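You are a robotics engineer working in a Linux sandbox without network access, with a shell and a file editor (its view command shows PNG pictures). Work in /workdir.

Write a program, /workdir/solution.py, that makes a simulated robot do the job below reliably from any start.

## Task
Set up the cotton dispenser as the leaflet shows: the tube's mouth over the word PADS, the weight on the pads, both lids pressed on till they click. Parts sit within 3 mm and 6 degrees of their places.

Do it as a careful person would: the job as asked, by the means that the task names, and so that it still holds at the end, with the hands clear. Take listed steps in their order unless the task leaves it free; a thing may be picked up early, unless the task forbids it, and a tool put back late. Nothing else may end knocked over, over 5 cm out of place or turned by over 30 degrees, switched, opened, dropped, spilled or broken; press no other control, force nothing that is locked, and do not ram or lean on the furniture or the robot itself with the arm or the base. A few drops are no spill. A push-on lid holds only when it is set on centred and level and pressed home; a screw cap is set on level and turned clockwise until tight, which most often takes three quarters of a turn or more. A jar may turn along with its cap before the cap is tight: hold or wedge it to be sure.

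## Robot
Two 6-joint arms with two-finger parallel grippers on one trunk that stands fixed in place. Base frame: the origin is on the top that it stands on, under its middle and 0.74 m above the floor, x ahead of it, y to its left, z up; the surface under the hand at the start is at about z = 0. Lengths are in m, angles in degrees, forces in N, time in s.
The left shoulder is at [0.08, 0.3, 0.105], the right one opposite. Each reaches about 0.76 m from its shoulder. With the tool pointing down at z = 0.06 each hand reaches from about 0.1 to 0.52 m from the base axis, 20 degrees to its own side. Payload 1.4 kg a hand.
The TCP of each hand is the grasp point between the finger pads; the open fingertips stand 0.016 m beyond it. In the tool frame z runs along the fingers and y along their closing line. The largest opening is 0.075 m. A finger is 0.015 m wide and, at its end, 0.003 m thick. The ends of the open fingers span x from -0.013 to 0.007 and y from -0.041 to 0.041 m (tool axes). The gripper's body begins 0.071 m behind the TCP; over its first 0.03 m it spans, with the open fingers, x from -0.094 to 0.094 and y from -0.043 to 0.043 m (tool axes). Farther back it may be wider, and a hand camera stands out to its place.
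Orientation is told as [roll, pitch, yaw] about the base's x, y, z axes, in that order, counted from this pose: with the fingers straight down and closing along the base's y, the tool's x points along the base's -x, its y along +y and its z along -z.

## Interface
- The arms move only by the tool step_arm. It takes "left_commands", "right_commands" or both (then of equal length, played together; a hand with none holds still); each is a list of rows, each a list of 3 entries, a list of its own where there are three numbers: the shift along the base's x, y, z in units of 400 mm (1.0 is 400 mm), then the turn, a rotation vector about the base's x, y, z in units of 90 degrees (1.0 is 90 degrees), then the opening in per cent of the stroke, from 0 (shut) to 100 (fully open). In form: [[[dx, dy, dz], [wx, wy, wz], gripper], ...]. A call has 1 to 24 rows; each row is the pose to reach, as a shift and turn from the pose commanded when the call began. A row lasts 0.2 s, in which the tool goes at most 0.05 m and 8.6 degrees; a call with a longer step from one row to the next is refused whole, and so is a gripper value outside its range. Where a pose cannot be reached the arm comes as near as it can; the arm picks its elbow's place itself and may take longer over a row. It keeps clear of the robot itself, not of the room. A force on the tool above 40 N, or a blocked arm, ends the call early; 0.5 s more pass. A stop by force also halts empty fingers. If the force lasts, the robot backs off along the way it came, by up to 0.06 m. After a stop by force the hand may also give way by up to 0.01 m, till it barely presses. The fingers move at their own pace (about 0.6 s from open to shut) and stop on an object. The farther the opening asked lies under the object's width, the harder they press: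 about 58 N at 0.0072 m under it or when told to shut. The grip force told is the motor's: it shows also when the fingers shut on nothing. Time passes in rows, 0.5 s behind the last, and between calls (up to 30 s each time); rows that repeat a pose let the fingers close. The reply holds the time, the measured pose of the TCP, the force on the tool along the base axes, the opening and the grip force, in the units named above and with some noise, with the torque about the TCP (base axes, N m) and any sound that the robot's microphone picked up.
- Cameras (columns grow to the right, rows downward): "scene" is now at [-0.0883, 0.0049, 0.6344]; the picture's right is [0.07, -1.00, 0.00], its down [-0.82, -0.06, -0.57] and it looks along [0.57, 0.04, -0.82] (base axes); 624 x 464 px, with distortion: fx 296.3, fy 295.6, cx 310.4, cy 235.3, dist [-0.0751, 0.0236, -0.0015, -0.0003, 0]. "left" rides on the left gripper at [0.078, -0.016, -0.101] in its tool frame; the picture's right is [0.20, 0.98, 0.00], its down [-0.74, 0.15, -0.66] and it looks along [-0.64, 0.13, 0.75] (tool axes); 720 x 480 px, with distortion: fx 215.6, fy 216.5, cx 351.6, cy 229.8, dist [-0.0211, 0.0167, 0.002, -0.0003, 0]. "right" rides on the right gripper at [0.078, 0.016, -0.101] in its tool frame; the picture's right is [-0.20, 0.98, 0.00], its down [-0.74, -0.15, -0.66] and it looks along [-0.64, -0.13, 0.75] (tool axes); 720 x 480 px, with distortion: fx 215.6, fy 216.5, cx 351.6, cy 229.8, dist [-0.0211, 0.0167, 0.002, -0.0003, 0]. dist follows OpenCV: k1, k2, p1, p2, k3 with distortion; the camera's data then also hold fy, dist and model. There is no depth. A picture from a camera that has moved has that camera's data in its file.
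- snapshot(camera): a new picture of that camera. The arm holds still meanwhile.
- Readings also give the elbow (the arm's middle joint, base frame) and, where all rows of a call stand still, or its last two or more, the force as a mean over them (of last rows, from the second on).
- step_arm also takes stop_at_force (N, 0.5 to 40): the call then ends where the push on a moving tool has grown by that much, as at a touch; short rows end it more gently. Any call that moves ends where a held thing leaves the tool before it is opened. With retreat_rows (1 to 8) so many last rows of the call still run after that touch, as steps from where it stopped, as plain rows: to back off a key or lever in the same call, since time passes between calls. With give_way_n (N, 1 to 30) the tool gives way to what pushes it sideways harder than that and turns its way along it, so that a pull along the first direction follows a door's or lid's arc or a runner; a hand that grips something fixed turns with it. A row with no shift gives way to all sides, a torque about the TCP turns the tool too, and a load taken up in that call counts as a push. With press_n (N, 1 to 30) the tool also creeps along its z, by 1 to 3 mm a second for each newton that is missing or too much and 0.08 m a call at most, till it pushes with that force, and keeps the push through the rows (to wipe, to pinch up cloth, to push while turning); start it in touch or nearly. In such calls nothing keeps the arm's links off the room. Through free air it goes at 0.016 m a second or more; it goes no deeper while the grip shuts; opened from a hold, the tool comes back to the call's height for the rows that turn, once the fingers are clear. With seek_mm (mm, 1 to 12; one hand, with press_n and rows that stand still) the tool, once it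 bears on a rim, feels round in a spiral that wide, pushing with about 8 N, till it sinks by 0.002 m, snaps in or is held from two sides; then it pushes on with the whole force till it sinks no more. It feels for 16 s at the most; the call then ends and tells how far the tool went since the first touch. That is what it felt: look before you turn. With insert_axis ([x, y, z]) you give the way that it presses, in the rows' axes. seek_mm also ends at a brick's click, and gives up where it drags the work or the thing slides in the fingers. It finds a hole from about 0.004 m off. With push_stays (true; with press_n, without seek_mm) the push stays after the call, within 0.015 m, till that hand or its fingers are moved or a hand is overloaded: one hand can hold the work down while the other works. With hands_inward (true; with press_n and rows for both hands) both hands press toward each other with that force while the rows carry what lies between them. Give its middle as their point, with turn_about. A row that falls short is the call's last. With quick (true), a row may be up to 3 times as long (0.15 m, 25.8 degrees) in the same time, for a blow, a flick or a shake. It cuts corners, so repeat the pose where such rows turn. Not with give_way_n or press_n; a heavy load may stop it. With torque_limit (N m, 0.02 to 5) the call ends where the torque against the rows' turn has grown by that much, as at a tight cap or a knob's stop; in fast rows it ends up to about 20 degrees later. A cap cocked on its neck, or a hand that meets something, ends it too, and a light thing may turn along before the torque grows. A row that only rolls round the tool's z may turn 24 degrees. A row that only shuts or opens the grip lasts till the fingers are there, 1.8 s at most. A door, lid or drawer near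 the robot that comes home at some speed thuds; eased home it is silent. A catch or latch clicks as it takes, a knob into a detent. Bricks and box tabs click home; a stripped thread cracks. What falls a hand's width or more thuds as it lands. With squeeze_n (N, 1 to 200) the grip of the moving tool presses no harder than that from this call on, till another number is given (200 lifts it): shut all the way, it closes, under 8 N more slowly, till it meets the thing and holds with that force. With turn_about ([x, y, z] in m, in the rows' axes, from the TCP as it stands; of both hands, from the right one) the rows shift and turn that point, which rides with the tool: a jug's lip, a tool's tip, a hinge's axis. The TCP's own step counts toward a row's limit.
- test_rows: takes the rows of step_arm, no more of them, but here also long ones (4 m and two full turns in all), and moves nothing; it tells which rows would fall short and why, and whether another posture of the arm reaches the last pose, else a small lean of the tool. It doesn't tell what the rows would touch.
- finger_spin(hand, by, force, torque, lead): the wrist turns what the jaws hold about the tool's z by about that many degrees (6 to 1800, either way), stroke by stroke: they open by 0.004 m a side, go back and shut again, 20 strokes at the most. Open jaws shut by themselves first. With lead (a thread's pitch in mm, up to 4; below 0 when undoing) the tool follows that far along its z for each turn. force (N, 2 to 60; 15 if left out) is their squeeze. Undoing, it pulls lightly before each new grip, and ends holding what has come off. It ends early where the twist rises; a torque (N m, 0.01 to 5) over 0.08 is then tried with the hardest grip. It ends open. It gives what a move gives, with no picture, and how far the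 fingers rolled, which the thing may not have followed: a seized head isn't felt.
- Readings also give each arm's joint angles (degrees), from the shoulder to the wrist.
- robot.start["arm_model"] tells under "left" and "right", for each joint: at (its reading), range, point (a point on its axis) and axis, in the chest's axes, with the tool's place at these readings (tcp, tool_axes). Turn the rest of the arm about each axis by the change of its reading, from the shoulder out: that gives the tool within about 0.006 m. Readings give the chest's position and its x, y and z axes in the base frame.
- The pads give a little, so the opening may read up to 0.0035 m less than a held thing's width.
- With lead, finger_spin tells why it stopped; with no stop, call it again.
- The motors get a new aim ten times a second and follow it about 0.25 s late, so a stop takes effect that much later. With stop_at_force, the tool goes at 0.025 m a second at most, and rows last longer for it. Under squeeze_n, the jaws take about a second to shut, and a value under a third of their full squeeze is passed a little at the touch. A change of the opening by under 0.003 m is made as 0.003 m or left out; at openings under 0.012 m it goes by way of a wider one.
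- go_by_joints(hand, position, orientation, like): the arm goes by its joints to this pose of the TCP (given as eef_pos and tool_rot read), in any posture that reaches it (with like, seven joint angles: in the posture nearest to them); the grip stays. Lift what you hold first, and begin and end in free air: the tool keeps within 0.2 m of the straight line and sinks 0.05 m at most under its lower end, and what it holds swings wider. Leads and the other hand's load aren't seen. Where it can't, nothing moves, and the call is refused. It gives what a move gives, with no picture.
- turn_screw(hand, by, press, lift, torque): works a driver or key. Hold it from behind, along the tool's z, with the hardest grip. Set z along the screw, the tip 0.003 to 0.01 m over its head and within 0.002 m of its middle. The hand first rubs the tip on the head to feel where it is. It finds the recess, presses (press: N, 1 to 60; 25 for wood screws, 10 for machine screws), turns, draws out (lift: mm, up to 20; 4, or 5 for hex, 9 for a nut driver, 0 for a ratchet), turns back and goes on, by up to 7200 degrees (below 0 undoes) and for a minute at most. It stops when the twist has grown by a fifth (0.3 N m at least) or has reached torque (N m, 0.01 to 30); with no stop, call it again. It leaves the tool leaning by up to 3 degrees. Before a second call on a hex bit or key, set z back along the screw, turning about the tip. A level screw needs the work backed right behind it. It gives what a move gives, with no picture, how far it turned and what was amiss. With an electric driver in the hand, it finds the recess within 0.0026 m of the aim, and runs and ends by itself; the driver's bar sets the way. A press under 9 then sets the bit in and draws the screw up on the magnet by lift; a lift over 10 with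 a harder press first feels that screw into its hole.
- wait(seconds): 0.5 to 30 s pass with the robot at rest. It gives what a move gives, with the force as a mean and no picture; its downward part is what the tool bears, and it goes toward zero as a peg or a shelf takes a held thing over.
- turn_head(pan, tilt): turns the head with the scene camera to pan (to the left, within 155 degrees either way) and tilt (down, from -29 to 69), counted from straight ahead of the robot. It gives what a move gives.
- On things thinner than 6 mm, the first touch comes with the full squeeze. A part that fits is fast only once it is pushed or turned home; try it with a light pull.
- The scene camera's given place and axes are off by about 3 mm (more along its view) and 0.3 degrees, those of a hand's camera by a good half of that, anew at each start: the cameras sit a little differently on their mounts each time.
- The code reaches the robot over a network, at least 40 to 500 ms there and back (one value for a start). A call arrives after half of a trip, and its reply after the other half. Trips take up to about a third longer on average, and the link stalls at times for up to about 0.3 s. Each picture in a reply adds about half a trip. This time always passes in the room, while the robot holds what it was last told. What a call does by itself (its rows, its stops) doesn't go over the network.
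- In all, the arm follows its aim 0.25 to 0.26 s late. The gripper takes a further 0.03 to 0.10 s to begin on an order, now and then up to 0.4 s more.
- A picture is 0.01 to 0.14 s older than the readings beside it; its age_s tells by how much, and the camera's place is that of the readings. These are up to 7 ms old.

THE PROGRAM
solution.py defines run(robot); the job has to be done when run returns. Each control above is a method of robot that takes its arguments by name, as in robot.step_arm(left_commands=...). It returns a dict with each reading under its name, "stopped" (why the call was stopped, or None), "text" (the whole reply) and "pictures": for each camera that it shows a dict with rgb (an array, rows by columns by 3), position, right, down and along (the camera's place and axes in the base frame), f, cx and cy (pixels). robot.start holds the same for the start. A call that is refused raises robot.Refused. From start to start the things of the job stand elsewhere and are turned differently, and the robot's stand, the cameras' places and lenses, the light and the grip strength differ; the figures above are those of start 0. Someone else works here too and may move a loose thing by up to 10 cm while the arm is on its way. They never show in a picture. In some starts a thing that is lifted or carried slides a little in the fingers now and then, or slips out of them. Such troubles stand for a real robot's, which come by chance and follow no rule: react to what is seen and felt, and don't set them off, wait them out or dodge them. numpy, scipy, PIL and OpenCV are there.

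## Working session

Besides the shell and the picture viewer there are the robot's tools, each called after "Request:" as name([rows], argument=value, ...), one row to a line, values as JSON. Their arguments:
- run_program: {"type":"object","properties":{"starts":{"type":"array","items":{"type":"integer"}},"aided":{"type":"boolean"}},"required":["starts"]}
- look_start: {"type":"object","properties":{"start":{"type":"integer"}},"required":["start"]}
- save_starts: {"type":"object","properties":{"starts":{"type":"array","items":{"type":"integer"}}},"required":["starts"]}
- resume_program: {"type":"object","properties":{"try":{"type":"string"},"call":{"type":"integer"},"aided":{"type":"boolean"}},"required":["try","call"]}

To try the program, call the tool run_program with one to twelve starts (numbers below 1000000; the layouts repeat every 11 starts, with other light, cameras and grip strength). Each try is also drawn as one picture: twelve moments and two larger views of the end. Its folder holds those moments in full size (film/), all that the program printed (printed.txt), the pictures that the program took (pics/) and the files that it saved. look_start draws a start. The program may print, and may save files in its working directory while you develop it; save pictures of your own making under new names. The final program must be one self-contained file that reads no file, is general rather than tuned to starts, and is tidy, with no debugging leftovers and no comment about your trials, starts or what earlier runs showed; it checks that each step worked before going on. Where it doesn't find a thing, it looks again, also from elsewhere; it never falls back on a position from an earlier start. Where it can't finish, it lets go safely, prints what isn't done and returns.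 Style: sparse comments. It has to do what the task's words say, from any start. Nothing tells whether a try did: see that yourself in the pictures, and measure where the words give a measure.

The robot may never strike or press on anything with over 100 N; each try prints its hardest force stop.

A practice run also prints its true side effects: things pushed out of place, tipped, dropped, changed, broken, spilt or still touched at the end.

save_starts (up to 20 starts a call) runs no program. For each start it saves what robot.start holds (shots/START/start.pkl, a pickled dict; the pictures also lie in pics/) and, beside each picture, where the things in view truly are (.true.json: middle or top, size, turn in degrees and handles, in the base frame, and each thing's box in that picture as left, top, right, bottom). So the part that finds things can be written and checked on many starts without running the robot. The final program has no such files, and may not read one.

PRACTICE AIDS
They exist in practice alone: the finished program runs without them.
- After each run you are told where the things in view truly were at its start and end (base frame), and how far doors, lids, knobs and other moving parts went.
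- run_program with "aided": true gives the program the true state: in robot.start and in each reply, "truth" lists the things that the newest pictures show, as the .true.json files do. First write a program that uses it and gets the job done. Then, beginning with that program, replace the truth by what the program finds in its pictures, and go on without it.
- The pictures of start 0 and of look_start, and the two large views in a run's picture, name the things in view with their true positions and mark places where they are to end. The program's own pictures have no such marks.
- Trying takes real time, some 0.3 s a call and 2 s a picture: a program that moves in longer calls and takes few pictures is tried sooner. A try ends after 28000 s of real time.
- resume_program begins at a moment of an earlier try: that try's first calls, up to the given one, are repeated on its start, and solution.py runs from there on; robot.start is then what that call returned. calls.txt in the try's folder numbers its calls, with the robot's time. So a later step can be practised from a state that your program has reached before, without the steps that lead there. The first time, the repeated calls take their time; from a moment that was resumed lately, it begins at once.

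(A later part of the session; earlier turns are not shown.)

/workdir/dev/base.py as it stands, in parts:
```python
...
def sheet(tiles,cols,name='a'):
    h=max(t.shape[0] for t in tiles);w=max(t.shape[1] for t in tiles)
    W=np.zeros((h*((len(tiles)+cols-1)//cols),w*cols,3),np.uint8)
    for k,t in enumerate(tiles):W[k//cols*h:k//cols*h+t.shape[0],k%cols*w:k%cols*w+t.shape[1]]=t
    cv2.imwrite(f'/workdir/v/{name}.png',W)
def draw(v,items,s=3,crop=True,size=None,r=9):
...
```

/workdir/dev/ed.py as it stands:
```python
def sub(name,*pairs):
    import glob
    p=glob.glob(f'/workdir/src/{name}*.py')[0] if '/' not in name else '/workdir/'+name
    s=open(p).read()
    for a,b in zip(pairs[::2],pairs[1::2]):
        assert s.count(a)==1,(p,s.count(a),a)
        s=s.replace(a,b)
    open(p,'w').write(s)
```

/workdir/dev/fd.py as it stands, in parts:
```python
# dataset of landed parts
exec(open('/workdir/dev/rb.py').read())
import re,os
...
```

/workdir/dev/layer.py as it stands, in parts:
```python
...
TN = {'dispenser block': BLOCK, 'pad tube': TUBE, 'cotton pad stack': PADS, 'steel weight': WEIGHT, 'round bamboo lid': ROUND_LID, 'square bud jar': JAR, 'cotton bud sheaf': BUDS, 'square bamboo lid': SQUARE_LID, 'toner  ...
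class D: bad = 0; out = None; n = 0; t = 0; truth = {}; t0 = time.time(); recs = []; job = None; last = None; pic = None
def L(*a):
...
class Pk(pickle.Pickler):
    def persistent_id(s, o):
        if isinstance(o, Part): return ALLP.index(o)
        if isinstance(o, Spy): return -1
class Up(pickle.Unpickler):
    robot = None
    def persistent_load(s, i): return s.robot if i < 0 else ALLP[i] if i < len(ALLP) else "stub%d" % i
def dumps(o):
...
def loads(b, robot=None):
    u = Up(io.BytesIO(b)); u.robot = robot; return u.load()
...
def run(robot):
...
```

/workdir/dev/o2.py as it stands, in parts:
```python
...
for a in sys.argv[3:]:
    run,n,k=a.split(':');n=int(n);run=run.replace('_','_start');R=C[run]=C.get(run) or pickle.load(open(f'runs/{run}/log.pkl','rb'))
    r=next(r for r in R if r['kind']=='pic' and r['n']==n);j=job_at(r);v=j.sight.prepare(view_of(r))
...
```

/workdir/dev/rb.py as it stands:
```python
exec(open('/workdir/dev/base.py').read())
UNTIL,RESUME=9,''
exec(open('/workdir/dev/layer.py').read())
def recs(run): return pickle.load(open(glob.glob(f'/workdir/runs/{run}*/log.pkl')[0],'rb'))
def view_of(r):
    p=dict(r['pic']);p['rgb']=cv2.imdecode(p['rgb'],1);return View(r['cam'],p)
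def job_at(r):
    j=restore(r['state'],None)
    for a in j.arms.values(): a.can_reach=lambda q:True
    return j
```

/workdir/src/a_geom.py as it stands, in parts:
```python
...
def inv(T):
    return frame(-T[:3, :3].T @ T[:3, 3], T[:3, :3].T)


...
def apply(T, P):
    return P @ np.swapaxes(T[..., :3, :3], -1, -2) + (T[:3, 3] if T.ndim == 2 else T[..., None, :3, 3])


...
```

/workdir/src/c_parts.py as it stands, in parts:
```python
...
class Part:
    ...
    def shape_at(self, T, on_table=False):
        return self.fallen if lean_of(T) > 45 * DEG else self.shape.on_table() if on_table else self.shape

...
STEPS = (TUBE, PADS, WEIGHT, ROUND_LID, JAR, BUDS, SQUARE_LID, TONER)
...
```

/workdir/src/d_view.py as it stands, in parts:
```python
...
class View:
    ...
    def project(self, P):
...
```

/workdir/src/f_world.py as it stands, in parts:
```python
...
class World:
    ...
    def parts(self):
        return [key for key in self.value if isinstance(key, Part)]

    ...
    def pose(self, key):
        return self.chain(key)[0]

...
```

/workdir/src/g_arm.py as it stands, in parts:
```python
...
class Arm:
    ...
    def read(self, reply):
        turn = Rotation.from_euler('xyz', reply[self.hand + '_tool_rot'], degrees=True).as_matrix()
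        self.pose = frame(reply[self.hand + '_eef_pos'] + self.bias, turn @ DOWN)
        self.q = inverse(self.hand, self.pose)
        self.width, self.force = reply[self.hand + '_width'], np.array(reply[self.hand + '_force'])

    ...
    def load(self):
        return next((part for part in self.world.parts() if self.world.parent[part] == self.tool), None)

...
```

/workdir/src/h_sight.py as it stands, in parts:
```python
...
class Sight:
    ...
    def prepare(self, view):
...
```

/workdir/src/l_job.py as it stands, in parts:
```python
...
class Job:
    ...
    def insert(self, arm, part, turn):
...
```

Request:
run_program(starts=[31,32,33,34,35,36,37,38], aided=true)

```text
start 31: the program ran to its end; ended at 85 s after 31 calls; force stops 0; side effects: none; picture: runs/022_start31/film.png
truly, at the start (base frame, m): dispenser block middle [0.39, 0.106, 0.014], turned -81.0 degrees; pad tube middle [0.459, 0.312, 0.059], turned -52.0 degrees; cotton pad stack middle [0.269, 0.415, 0.033], turned -114.0 degrees; steel weight middle [0.206, 0.197, 0.012], turned -128.0 degrees; square bud jar middle [0.424, -0.131, 0.044], turned -115.0 degrees; cotton bud sheaf middle [0.198, -0.226, 0.037], turned -75.0 degrees; toner bottle middle [0.448, -0.254, 0.053], turned -84.0 degrees; round bamboo lid middle [0.162, 0.31, 0.014], turned -76.0 degrees; square bamboo lid middle [0.255, -0.121, 0.014], turned -101.0 degrees; wipe drawer middle [0.445, -0.372, 0.015], turned -89.0 degrees; wipe drawer middle [0.29, -0.37, 0.015], turned -92.0 degrees; wipe drawer middle [0.285, -0.46, 0.015], turned -88.0 degrees; green unit frame middle [0.388, -0.555, 0.059], turned -90.0 degrees; dispenser leaflet middle [0.594, 0.025, 0.133], turned -88.0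 degrees; drawer unit leaflet middle [0.599, -0.645, 0.133], turned -90.0 degrees
truly, at the end (base frame, m): dispenser block middle [0.39, 0.106, 0.014], turned -81.0 degrees; pad tube middle [0.459, 0.312, 0.059], turned -52.0 degrees; cotton pad stack middle [0.269, 0.415, 0.033], turned -114.0 degrees; steel weight middle [0.206, 0.197, 0.012], turned -128.0 degrees; square bud jar middle [0.424, -0.131, 0.044], turned -115.0 degrees; cotton bud sheaf middle [0.198, -0.226, 0.037], turned -75.0 degrees; toner bottle middle [0.448, -0.254, 0.053], turned -84.0 degrees; round bamboo lid middle [0.162, 0.31, 0.014], turned -76.0 degrees; square bamboo lid middle [0.255, -0.121, 0.014], turned -101.0 degrees; dispenser leaflet middle [0.594, 0.025, 0.133], turned -88.0 degrees
d='pic', cam=kw['camera'], pic=p, state=state(D.job), truth=dumps(D.truth)))
                                                                         ~~~~~^^^^^^^
  File "solution.py", line 1813, in state
    def state(job): return dumps({k: plain(o) for k, o in pieces(job).items()})
                           ~~~~~^^^^^^^^^^^^^^^^^^^^^^^^^^^^^^^^^^^^^^^^^^^^^^^
  File "solution.py", line 1808, in dumps
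    f = io.BytesIO(); Pk(f).dump(o); return f.getvalue()
                      ~~~~~~~~~~^^^
_pickle.PicklingError: Can't pickle <class '<run_path>.Grip'>: import of module '<run_path>' failed

start 32: the program ran to its end; ended at 138 s after 67 calls; force stops 0; side effects: none; picture: runs/022_start32/film.png
truly, at the start (base frame, m): dispenser block middle [0.282, 0.125, 0.014], turned -93.0 degrees; pad tube middle [0.407, 0.309, 0.059], turned -85.0 degrees; cotton pad stack middle [0.415, 0.411, 0.033], turned -81.0 degrees; steel weight middle [0.205, 0.303, 0.012], turned -117.0 degrees; square bud jar middle [0.344, -0.14, 0.044], turned -95.0 degrees; cotton bud sheaf middle [0.145, -0.234, 0.037], turned -104.0 degrees; toner bottle middle [0.359, -0.217, 0.053], turned -65.0 degrees; round bamboo lid middle [0.217, 0.417, 0.014], turned -52.0 degrees; square bamboo lid middle [0.199, -0.135, 0.014], turned -54.0 degrees; wipe drawer middle [0.395, -0.322, 0.015], turned -89.0 degrees; wipe drawer middle [0.24, -0.32, 0.015], turned -92.0 degrees; wipe drawer middle [0.235, -0.41, 0.015], turned -88.0 degrees; green unit frame middle [0.338, -0.505, 0.059], turned -90.0 degrees; dispenser leaflet middle [0.525, 0.03, 0.133], turned -97.0 degrees; drawer unit leaflet middle [0.549, -0.595, 0.133], turned -90.0 degrees
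truly, at the end (base frame, m): dispenser block middle [0.282, 0.125, 0.014], turned -93.0 degrees; pad tube middle [0.407, 0.309, 0.059], turned -85.0 degrees; cotton pad stack middle [0.415, 0.411, 0.033], turned -81.0 degrees; steel weight middle [0.205, 0.303, 0.012], turned -117.0 degrees; square bud jar middle [0.344, -0.14, 0.044], turned -95.0 degrees; cotton bud sheaf middle [0.145, -0.234, 0.037], turned -104.0 degrees; toner bottle middle [0.359, -0.217, 0.053], turned -65.0 degrees; square bamboo lid middle [0.199, -0.135, 0.014], turned -54.0 degrees; dispenser leaflet middle [0.525, 0.03, 0.133], turned -97.0 degrees
d='pic', cam=kw['camera'], pic=p, state=state(D.job), truth=dumps(D.truth)))
                                                                         ~~~~~^^^^^^^
  File "solution.py", line 1813, in state
    def state(job): return dumps({k: plain(o) for k, o in pieces(job).items()})
                           ~~~~~^^^^^^^^^^^^^^^^^^^^^^^^^^^^^^^^^^^^^^^^^^^^^^^
  File "solution.py", line 1808, in dumps
    f = io.BytesIO(); Pk(f).dump(o); return f.getvalue()
                      ~~~~~~~~~~^^^
_pickle.PicklingError: Can't pickle <class '<run_path>.Grip'>: import of module '<run_path>' failed

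start 33: the program ran to its end; ended at 99 s after 40 calls; force stops 0; side effects: none; picture: runs/022_start33/film.png
truly, at the start (base frame, m): dispenser block middle [0.355, 0.114, 0.014], turned -121.0 degrees; pad tube middle [0.324, 0.285, 0.059], turned -24.0 degrees; cotton pad stack middle [0.234, 0.347, 0.033], turned -112.0 degrees; steel weight middle [0.168, 0.183, 0.012], turned -74.0 degrees; square bud jar middle [0.499, -0.148, 0.044], turned -88.0 degrees; cotton bud sheaf middle [0.426, -0.297, 0.037], turned -82.0 degrees; toner bottle middle [0.511, -0.257, 0.053], turned -64.0 degrees; round bamboo lid middle [0.158, 0.347, 0.014], turned -84.0 degrees; square bamboo lid middle [0.207, -0.197, 0.014], turned -89.0 degrees; wipe drawer middle [0.445, -0.372, 0.015], turned -89.0 degrees; wipe drawer middle [0.29, -0.37, 0.015], turned -92.0 degrees; wipe drawer middle [0.285, -0.46, 0.015], turned -88.0 degrees; dispenser leaflet middle [0.595, 0.116, 0.133], turned -93.0 degrees; green unit frame middle [0.388, -0.555, 0.059], turned -90.0 degrees; drawer unit leaflet middle [0.599, -0.645, 0.133], turned -90.0 degrees
truly, at the end (base frame, m): dispenser block middle [0.355, 0.114, 0.014], turned -121.0 degrees; pad tube middle [0.324, 0.285, 0.059], turned -24.0 degrees; cotton pad stack middle [0.234, 0.347, 0.033], turned -112.0 degrees; steel weight middle [0.168, 0.183, 0.012], turned -74.0 degrees; square bud jar middle [0.499, -0.148, 0.044], turned -88.0 degrees; cotton bud sheaf middle [0.426, -0.297, 0.037], turned -82.0 degrees; toner bottle middle [0.511, -0.257, 0.053], turned -64.0 degrees; round bamboo lid middle [0.158, 0.347, 0.014], turned -84.0 degrees; square bamboo lid middle [0.207, -0.197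, 0.014], turned -89.0 degrees; dispenser leaflet middle [0.595, 0.116, 0.133], turned -93.0 degrees
d='pic', cam=kw['camera'], pic=p, state=state(D.job), truth=dumps(D.truth)))
                                                                         ~~~~~^^^^^^^
  File "solution.py", line 1813, in state
    def state(job): return dumps({k: plain(o) for k, o in pieces(job).items()})
                           ~~~~~^^^^^^^^^^^^^^^^^^^^^^^^^^^^^^^^^^^^^^^^^^^^^^^
  File "solution.py", line 1808, in dumps
    f = io.BytesIO(); Pk(f).dump(o); return f.getvalue()
                      ~~~~~~~~~~^^^
_pickle.PicklingError: Can't pickle <class '<run_path>.Grip'>: import of module '<run_path>' failed

start 34: the program ran to its end; ended at 119 s after 54 calls; force stops 0; side effects: none; picture: runs/022_start34/film.png
truly, at the start (base frame, m): dispenser block middle [0.371, 0.115, 0.014], turned -105.0 degrees; pad tube middle [0.374, 0.288, 0.059], turned -59.0 degrees; cotton pad stack middle [0.482, 0.385, 0.033], turned -92.0 degrees; steel weight middle [0.252, 0.285, 0.012], turned -95.0 degrees; square bud jar middle [0.465, -0.215, 0.044], turned -93.0 degrees; cotton bud sheaf middle [0.341, -0.254, 0.037], turned -84.0 degrees; toner bottle middle [0.519, -0.291, 0.053], turned -71.0 degrees; round bamboo lid middle [0.244, 0.366, 0.014], turned -123.0 degrees; square bamboo lid middle [0.211, -0.216, 0.014], turned -116.0 degrees; wipe drawer middle [0.445, -0.372, 0.015], turned -89.0 degrees; wipe drawer middle [0.29, -0.37, 0.015], turned -92.0 degrees; wipe drawer middle [0.285, -0.46, 0.015], turned -88.0 degrees; green unit frame middle [0.388, -0.555, 0.059], turned -90.0 degrees; dispenser leaflet middle [0.58, 0.046, 0.133], turned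 -93.0 degrees; drawer unit leaflet middle [0.599, -0.645, 0.133], turned -90.0 degrees
truly, at the end (base frame, m): dispenser block middle [0.371, 0.115, 0.014], turned -105.0 degrees; pad tube middle [0.374, 0.288, 0.059], turned -59.0 degrees; cotton pad stack middle [0.482, 0.385, 0.033], turned -92.0 degrees; steel weight middle [0.252, 0.285, 0.012], turned -95.0 degrees; square bud jar middle [0.465, -0.215, 0.044], turned -93.0 degrees; cotton bud sheaf middle [0.341, -0.254, 0.037], turned -84.0 degrees; toner bottle middle [0.519, -0.291, 0.053], turned -71.0 degrees; round bamboo lid middle [0.244, 0.366, 0.014], turned -123.0 degrees; square bamboo lid middle [0.211, -0.216, 0.014], turned -116.0 degrees; dispenser leaflet middle [0.58, 0.046, 0.133], turned -93.0 degrees
d='pic', cam=kw['camera'], pic=p, state=state(D.job), truth=dumps(D.truth)))
                                                                         ~~~~~^^^^^^^
  File "solution.py", line 1813, in state
    def state(job): return dumps({k: plain(o) for k, o in pieces(job).items()})
                           ~~~~~^^^^^^^^^^^^^^^^^^^^^^^^^^^^^^^^^^^^^^^^^^^^^^^
  File "solution.py", line 1808, in dumps
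    f = io.BytesIO(); Pk(f).dump(o); return f.getvalue()
                      ~~~~~~~~~~^^^
_pickle.PicklingError: Can't pickle <class '<run_path>.Grip'>: import of module '<run_path>' failed

start 35: the program ran to its end; ended at 80 s after 31 calls; force stops 0; side effects: none; picture: runs/022_start35/film.png
truly, at the start (base frame, m): dispenser block middle [0.321, 0.108, 0.014], turned -58.0 degrees; pad tube middle [0.284, 0.283, 0.059], turned -21.0 degrees; cotton pad stack middle [0.27, 0.399, 0.033], turned -83.0 degrees; steel weight middle [0.18, 0.232, 0.012], turned -78.0 degrees; square bud jar middle [0.403, -0.173, 0.044], turned -67.0 degrees; cotton bud sheaf middle [0.342, -0.294, 0.037], turned -120.0 degrees; toner bottle middle [0.454, -0.24, 0.053], turned -91.0 degrees; round bamboo lid middle [0.182, 0.365, 0.014], turned -102.0 degrees; square bamboo lid middle [0.172, -0.106, 0.014], turned -106.0 degrees; wipe drawer middle [0.445, -0.372, 0.015], turned -89.0 degrees; wipe drawer middle [0.29, -0.37, 0.015], turned -92.0 degrees; wipe drawer middle [0.285, -0.46, 0.015], turned -88.0 degrees; green unit frame middle [0.388, -0.555, 0.059], turned -90.0 degrees; dispenser leaflet middle [0.582, 0.02, 0.133], turned -90.0 degrees; drawer unit leaflet middle [0.599, -0.645, 0.133], turned -90.0 degrees
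truly, at the end (base frame, m): dispenser block middle [0.321, 0.108, 0.014], turned -58.0 degrees; pad tube middle [0.284, 0.283, 0.059], turned -21.0 degrees; cotton pad stack middle [0.27, 0.399, 0.033], turned -83.0 degrees; steel weight middle [0.18, 0.232, 0.012], turned -78.0 degrees; square bud jar middle [0.403, -0.173, 0.044], turned -67.0 degrees; cotton bud sheaf middle [0.342, -0.294, 0.037], turned -120.0 degrees; toner bottle middle [0.454, -0.24, 0.053], turned -91.0 degrees; round bamboo lid middle [0.182, 0.365, 0.014], turned -102.0 degrees; square bamboo lid middle [0.172, -0.106, 0.014], turned -106.0 degrees; dispenser leaflet middle [0.582, 0.02, 0.133], turned -90.0 degrees
d='pic', cam=kw['camera'], pic=p, state=state(D.job), truth=dumps(D.truth)))
                                                                         ~~~~~^^^^^^^
  File "solution.py", line 1813, in state
    def state(job): return dumps({k: plain(o) for k, o in pieces(job).items()})
                           ~~~~~^^^^^^^^^^^^^^^^^^^^^^^^^^^^^^^^^^^^^^^^^^^^^^^
  File "solution.py", line 1808, in dumps
    f = io.BytesIO(); Pk(f).dump(o); return f.getvalue()
                      ~~~~~~~~~~^^^
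_pickle.PicklingError: Can't pickle <class '<run_path>.Grip'>: import of module '<run_path>' failed

start 36: the program ran to its end; ended at 76 s after 29 calls; force stops 0; side effects: none; picture: runs/022_start36/film.png
truly, at the start (base frame, m): dispenser block middle [0.342, 0.216, 0.014], turned -88.0 degrees; pad tube middle [0.39, 0.401, 0.059], turned -28.0 degrees; cotton pad stack middle [0.475, 0.393, 0.033], turned -104.0 degrees; steel weight middle [0.186, 0.322, 0.012], turned -54.0 degrees; square bud jar middle [0.358, -0.143, 0.044], turned -87.0 degrees; cotton bud sheaf middle [0.236, -0.147, 0.037], turned -112.0 degrees; toner bottle middle [0.483, -0.199, 0.053], turned -84.0 degrees; square bamboo lid middle [0.25, 0.011, 0.014], turned -84.0 degrees; wipe drawer middle [0.445, -0.272, 0.015], turned -89.0 degrees; wipe drawer middle [0.29, -0.27, 0.015], turned -92.0 degrees; wipe drawer middle [0.285, -0.36, 0.015], turned -88.0 degrees; green unit frame middle [0.388, -0.455, 0.059], turned -90.0 degrees; dispenser leaflet middle [0.548, 0.113, 0.133], turned -85.0 degrees; drawer unit leaflet middle [0.599, -0.545, 0.133], turned -90.0 degrees
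truly, at the end (base frame, m): dispenser block middle [0.342, 0.216, 0.014], turned -88.0 degrees; pad tube middle [0.39, 0.401, 0.059], turned -28.0 degrees; cotton pad stack middle [0.475, 0.393, 0.033], turned -104.0 degrees; steel weight middle [0.186, 0.322, 0.012], turned -54.0 degrees; square bud jar middle [0.358, -0.143, 0.044], turned -87.0 degrees; cotton bud sheaf middle [0.236, -0.147, 0.037], turned -112.0 degrees; toner bottle middle [0.483, -0.199, 0.053], turned -84.0 degrees; square bamboo lid middle [0.25, 0.011, 0.014], turned -84.0 degrees; dispenser leaflet middle [0.548, 0.113, 0.133], turned -85.0 degrees
d='pic', cam=kw['camera'], pic=p, state=state(D.job), truth=dumps(D.truth)))
                                                                         ~~~~~^^^^^^^
  File "solution.py", line 1813, in state
    def state(job): return dumps({k: plain(o) for k, o in pieces(job).items()})
                           ~~~~~^^^^^^^^^^^^^^^^^^^^^^^^^^^^^^^^^^^^^^^^^^^^^^^
  File "solution.py", line 1808, in dumps
    f = io.BytesIO(); Pk(f).dump(o); return f.getvalue()
                      ~~~~~~~~~~^^^
_pickle.PicklingError: Can't pickle <class '<run_path>.Grip'>: import of module '<run_path>' failed

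start 37: the program ran to its end; ended at 142 s after 59 calls; force stops 0; side effects: none; picture: runs/022_start37/film.png
truly, at the start (base frame, m): dispenser block middle [0.376, 0.125, 0.014], turned -66.0 degrees; pad tube middle [0.397, 0.295, 0.059], turned -47.0 degrees; cotton pad stack middle [0.335, 0.408, 0.033], turned -104.0 degrees; steel weight middle [0.178, 0.172, 0.012], turned -69.0 degrees; square bud jar middle [0.392, -0.145, 0.044], turned -131.0 degrees; cotton bud sheaf middle [0.263, -0.163, 0.037], turned -111.0 degrees; toner bottle middle [0.442, -0.278, 0.053], turned -95.0 degrees; round bamboo lid middle [0.252, 0.294, 0.014], turned -105.0 degrees; square bamboo lid middle [0.161, -0.125, 0.014], turned -91.0 degrees; wipe drawer middle [0.445, -0.372, 0.015], turned -89.0 degrees; wipe drawer middle [0.29, -0.37, 0.015], turned -92.0 degrees; wipe drawer middle [0.285, -0.46, 0.015], turned -88.0 degrees; dispenser leaflet middle [0.587, 0.097, 0.133], turned -91.0 degrees; green unit frame middle [0.388, -0.555, 0.059], turned -90.0 degrees; drawer unit leaflet middle [0.599, -0.645, 0.133], turned -90.0 degrees
truly, at the end (base frame, m): dispenser block middle [0.376, 0.125, 0.014], turned -66.0 degrees; pad tube middle [0.397, 0.295, 0.059], turned -47.0 degrees; cotton pad stack middle [0.335, 0.408, 0.033], turned -104.0 degrees; steel weight middle [0.178, 0.172, 0.012], turned -69.0 degrees; square bud jar middle [0.392, -0.145, 0.044], turned -131.0 degrees; cotton bud sheaf middle [0.263, -0.163, 0.037], turned -111.0 degrees; toner bottle middle [0.442, -0.278, 0.053], turned -95.0 degrees; round bamboo lid middle [0.252, 0.294, 0.014], turned -105.0 degrees; square bamboo lid middle [0.161, -0.125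, 0.014], turned -91.0 degrees; dispenser leaflet middle [0.587, 0.097, 0.133], turned -91.0 degrees
d='pic', cam=kw['camera'], pic=p, state=state(D.job), truth=dumps(D.truth)))
                                                                         ~~~~~^^^^^^^
  File "solution.py", line 1813, in state
    def state(job): return dumps({k: plain(o) for k, o in pieces(job).items()})
                           ~~~~~^^^^^^^^^^^^^^^^^^^^^^^^^^^^^^^^^^^^^^^^^^^^^^^
  File "solution.py", line 1808, in dumps
    f = io.BytesIO(); Pk(f).dump(o); return f.getvalue()
                      ~~~~~~~~~~^^^
_pickle.PicklingError: Can't pickle <class '<run_path>.Grip'>: import of module '<run_path>' failed

start 38: the program ran to its end; ended at 95 s after 34 calls; force stops 0; side effects: none; picture: runs/022_start38/film.png
truly, at the start (base frame, m): dispenser block middle [0.335, 0.129, 0.014], turned -97.0 degrees; pad tube middle [0.359, 0.29, 0.059], turned -52.0 degrees; cotton pad stack middle [0.271, 0.336, 0.033], turned -90.0 degrees; steel weight middle [0.164, 0.279, 0.012], turned -51.0 degrees; square bud jar middle [0.344, -0.148, 0.044], turned -88.0 degrees; cotton bud sheaf middle [0.357, -0.246, 0.037], turned -96.0 degrees; toner bottle middle [0.441, -0.25, 0.053], turned -62.0 degrees; square bamboo lid middle [0.142, -0.063, 0.014], turned -90.0 degrees; wipe drawer middle [0.395, -0.372, 0.015], turned -89.0 degrees; wipe drawer middle [0.24, -0.37, 0.015], turned -92.0 degrees; wipe drawer middle [0.235, -0.46, 0.015], turned -88.0 degrees; green unit frame middle [0.338, -0.555, 0.059], turned -90.0 degrees; dispenser leaflet middle [0.529, 0.033, 0.133], turned -93.0 degrees; drawer unit leaflet middle [0.549, -0.645, 0.133], turned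 -90.0 degrees
truly, at the end (base frame, m): dispenser block middle [0.335, 0.129, 0.014], turned -97.0 degrees; pad tube middle [0.359, 0.29, 0.059], turned -52.0 degrees; cotton pad stack middle [0.271, 0.336, 0.033], turned -90.0 degrees; steel weight middle [0.164, 0.279, 0.012], turned -51.0 degrees; square bud jar middle [0.344, -0.148, 0.044], turned -88.0 degrees; cotton bud sheaf middle [0.357, -0.246, 0.037], turned -96.0 degrees; toner bottle middle [0.441, -0.25, 0.053], turned -62.0 degrees; round bamboo lid middle [0.192, 0.398, 0.014], turned -87.0 degrees; square bamboo lid middle [0.142, -0.063, 0.014], turned -90.0 degrees; dispenser leaflet middle [0.529, 0.033, 0.133], turned -93.0 degrees
d='pic', cam=kw['camera'], pic=p, state=state(D.job), truth=dumps(D.truth)))
                                                                         ~~~~~^^^^^^^
  File "solution.py", line 1813, in state
    def state(job): return dumps({k: plain(o) for k, o in pieces(job).items()})
                           ~~~~~^^^^^^^^^^^^^^^^^^^^^^^^^^^^^^^^^^^^^^^^^^^^^^^
  File "solution.py", line 1808, in dumps
    f = io.BytesIO(); Pk(f).dump(o); return f.getvalue()
                      ~~~~~~~~~~^^^
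_pickle.PicklingError: Can't pickle <class '<run_path>.Grip'>: import of module '<run_path>' failed
```

```bash
cd /workdir && python - <<'E'
import sys; sys.path.insert(0,'dev')
from ed import sub
sub('dev/layer.py','''        if isinstance(o, Spy): return -1''','''        if isinstance(o, Grip): return 100 + GRIPS.index(o)
        if isinstance(o, Spy): return -1''','return s.robot if i < 0 else','return s.robot if i < 0 else GRIPS[i - 100] if i >= 100 else','class D: bad','GRIPS = [g for p in STEPS for g in p.grips]\nclass D: bad')
E
for s in 32 34 37; do echo "## $s"; grep "obs\|search" runs/022_start$s/out.txt | grep -v "None  d" | grep "None q\|False\|search [lr]" | sed 's/  */ /g; s/ d \[.*\] err/ err/' | cut -c1-100 | head -16; done
```

```text
## 32
[3 9] search scene leaflet False 3.2s 
[3 9] obs scene tube None q0.27 s0 n162 err [-1.1 -2. 0. ] -5.0
[3 9] search scene tube False 8.8s 
[3 9] obs scene jar None q0.22 s0 n100 err [ 0.9 -2.7 0. ] -6.2
[3 9] search scene jar False 7.0s 
[7 41] obs left weight None q0.33 s0 n56 q0.39 s2 n57 err [205.9 9.8 -0.5] 0.0
[10 44] obs left weight None q0.35 s0 n58 q0.35 s1 n56 err [205.5 9.9 -0.5] 0.0
[22 64] obs scene weight False q0.13 s1 n57 q0.44 s11 n57 err [209.9 26. -0.4] -0.0
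[22 64] obs scene jar None q0.24 s0 n100 err [-3. -3. 0.] 5.0
[22 64] obs scene jar None q0.24 s0 n100 err [ 0.4 -3. 0. ] -6.2
[22 64] search scene jar False 2.6s 
[25 72] obs right bud sheaf None q0.39 s2 n40 q0.36 s0 n40 err [-1.2 -3.9 -0.6] -0.0
[25 72] search right jar True 8.0s err [-0.3 -4.2 -0. ] 0.7
[28 81] obs right weight None q0.36 s1 n56 q0.42 s1 n57 err [209.9 25.3 -0.4] -0.0
[33 90] obs left weight False q0.18 s4 n61 q0.31 s13 n61 err [210.3 25.2 -0.4] -0.0
[33 90] search left weight False 0.4s err [210.3 25.2 -0.4] -0.0
## 34
[3 9] search scene jar False 10.3s 
[3 9] obs scene weight None q0.39 s0 n57 err [ 226. -499.5 -0.5] -0.0
[3 9] search scene weight False 2.6s 
[9 42] obs left toner None q0.44 s2 n78 q0.44 s0 n78 err [ 8.2 0.4 -0. ] -70.8
[20 62] search scene jar False 2.6s 
[23 69] search right jar True 4.5s err [-217.5 -104.7 0.1] 2.6
[26 76] obs right jar False q0.06 s0 n100 q0.21 s8 n100 err [-217.3 -105. 0.1] 2.7
[26 76] search right jar False 1.0s err [-217.3 -105. 0.1] 2.7
[29 79] obs right jar False q0.05 s1 n100 q0.20 s8 n100 err [-217.3 -105. 0.1] 2.6
[29 79] search right jar False 1.0s err [-217.3 -105. 0.1] 2.6
[32 84] search right jar True 3.8s err [ 7.4 1.5 -0.1] 0.0
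[38 94] obs scene jar None q0.20 s0 n100 q0.22 s0 n100 err [ 7.3 1.6 -0.1] -0.2
[38 94] search scene weight False 1.1s 
[41 100] search left weight False 0.8s 
[44 104] obs left weight False q0.28 s6 n55 err [ 127.1 -584.9 -0.5] -0.0
[44 104] search left weight False 1.5s 
## 37
[3 9] search scene leaflet False 1.6s 
[3 9] obs scene weight None q0.42 s0 n61 err [-0.7 6.1 -0.5] 0.0
[3 9] search scene weight False 2.2s 
[27 80] obs scene weight None q0.41 s0 n61 err [-3.7 5.7 -0.5] 0.0
[27 80] search scene weight False 0.6s 
[30 86] search left weight False 0.9s 
[33 91] obs left jar None q0.25 s0 n100 q0.24 s0 n100 err [ 2.4 6.5 -0. ] 1.1
[33 91] obs left weight False q0.26 s0 n49 err [ 314.4 -469.4 -0.5] 0.0
[33 91] search left weight False 2.0s 
[36 97] search left weight False 1.0s 
[39 103] search left weight False 0.9s 
[42 108] obs left jar None q0.19 s0 n100 q0.20 s0 n100 err [ 2.3 6.4 -0. ] 1.1
[42 108] search left weight True 1.0s err [-1.3 5.8 -0.5] 0.0
[48 120] obs scene toner False q0.01 s0 n90 q0.04 s1 n90 err [ 4.1 5.5 -0.1] 0.5
[48 120] search scene toner False 1.6s err [ 4.1 5.5 -0.1] 0.5
[48 120] obs scene tube False q0.14 s0 n130 q0.14 s0 n131 err [-1.7 7.7 0. ] 0.9
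```

```bash
cd /workdir && cat > dev/o3.py <<'E'
# o3.py cols run:n[:part] ... whole pictures with cover and true spot
exec(open('dev/rb.py').read())
tiles=[];C={}
for a in sys.argv[2:]:
    run,n,*k=a.split(':');n=int(n);run=run.replace('_','_start');R=C[run]=C.get(run) or pickle.load(open(f'runs/{run}/log.pkl','rb'))
    r=next(r for r in R if r['kind']=='pic' and r['n']==n);j=job_at(r);v=j.sight.prepare(view_of(r))
    back=inv(j.world.pose(v.name))
    im=draw(v,[(p.shape_at(j.world.pose(p)),back@j.world.pose(p)) for p in j.world.parts()],s=.82,crop=False,r=4)
    for p,t in loads(r['truth']).items():
        if k and p.name.startswith(k[0]): cv2.circle(im,tuple((v.project(apply(back,np.array(t['centre'])))*.82).astype(int)),28,(0,255,0),1)
    cv2.putText(im,a+' '+v.name,(3,14),0,.5,(0,255,0));tiles.append(im)
sheet(tiles,int(sys.argv[1]))
E
python dev/o3.py 3 022_37:48:ton 022_37:30:wei 022_37:36:wei 022_34:38:wei 022_34:41:wei 022_34:23:jar
```

```text
(no output)
```

View /workdir/v/a.png

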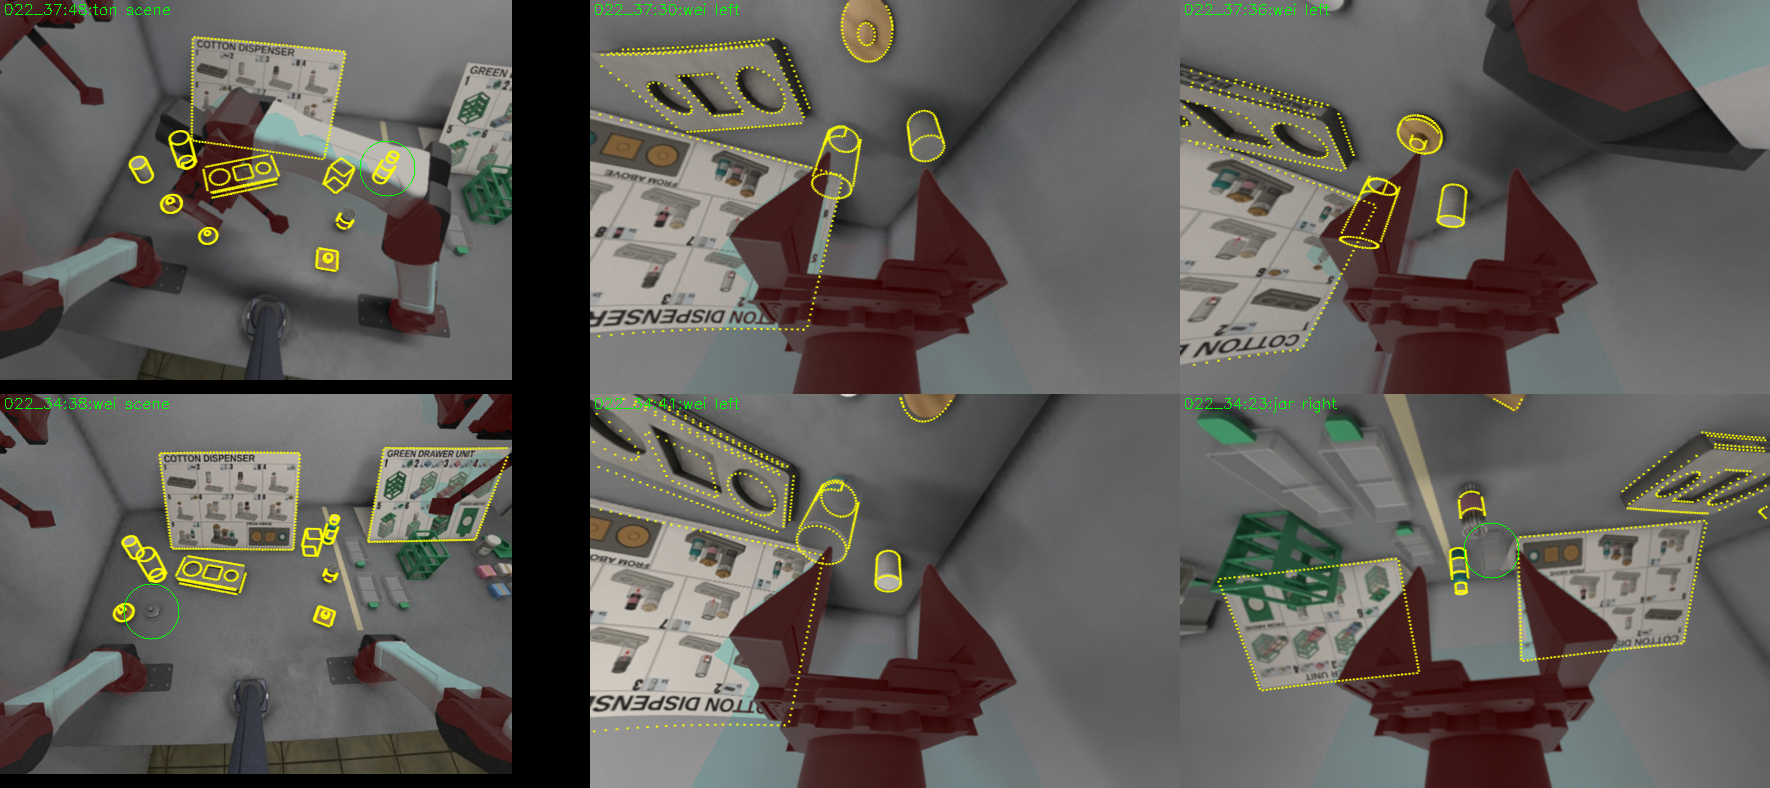

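```bash
cd /workdir; ls; ls src dev runs; wc -l src/*.py
```

```text
dev
pics
runs
shots
solution.py
src
start0
tab.py
v
dev:
a1.py
a2.py
a3.py
a4.py
a5.py
a6.py
a7.py
audit.py
b1.py
b2.py
b3.py
b4.py
b5.py
ba.pkl
base.py
build.sh
cal.py
crops.py
e1.py
e2.py
e3.py
e4.py
e5.py
e6.py
e7.py
ed.py
f1.py
f2.py
f3.py
f4.py
f5.py
f6.py
f7.py
f8.py
fd.py
fd_021.pkl
g1.py
g2.py
g3.py
g4.py
geo.py
l.sh
layer.py
lib0.py
lib1.py
mont.py
o.py
o2.py
o3.py
p1.py
p2.py
par.py
q1.py
q2.py
q3.py
q4.py
rb.py
s1.py
s2.py
s3.py
s4.py
x1.py
x2.py
x3.py

runs:
002_start1
003_start0
004_start0
005_start0
005_start2
006_start0
007_start0
008_start0
009_start0
010_start0
011_start0
012_start0
013_start0
014_start0
015_start0
016_start1
016_start2
016_start3
017_start3
018_start10
018_start11
018_start12
018_start13
018_start14
018_start15
018_start4
018_start5
018_start6
018_start7
018_start8
018_start9
019_start9
020_start20
020_start21
020_start22
021_start23
021_start24
021_start25
021_start26
021_start27
021_start28
021_start29
021_start30
022_start31
022_start32
022_start33
022_start34
022_start35
022_start36
022_start37
022_start38

src:
a_geom.py
b_shape.py
c_parts.py
d_view.py
e_kin.py
f_world.py
g_arm.py
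h_sight.py
i_plan.py
j_hands.py
k_scout.py
l_job.py
  103 src/a_geom.py
  123 src/b_shape.py
  111 src/c_parts.py
  227 src/d_view.py
  117 src/e_kin.py
  121 src/f_world.py
  133 src/g_arm.py
  183 src/h_sight.py
  225 src/i_plan.py
   60 src/j_hands.py
  144 src/k_scout.py
  240 src/l_job.py
 1787 total
```

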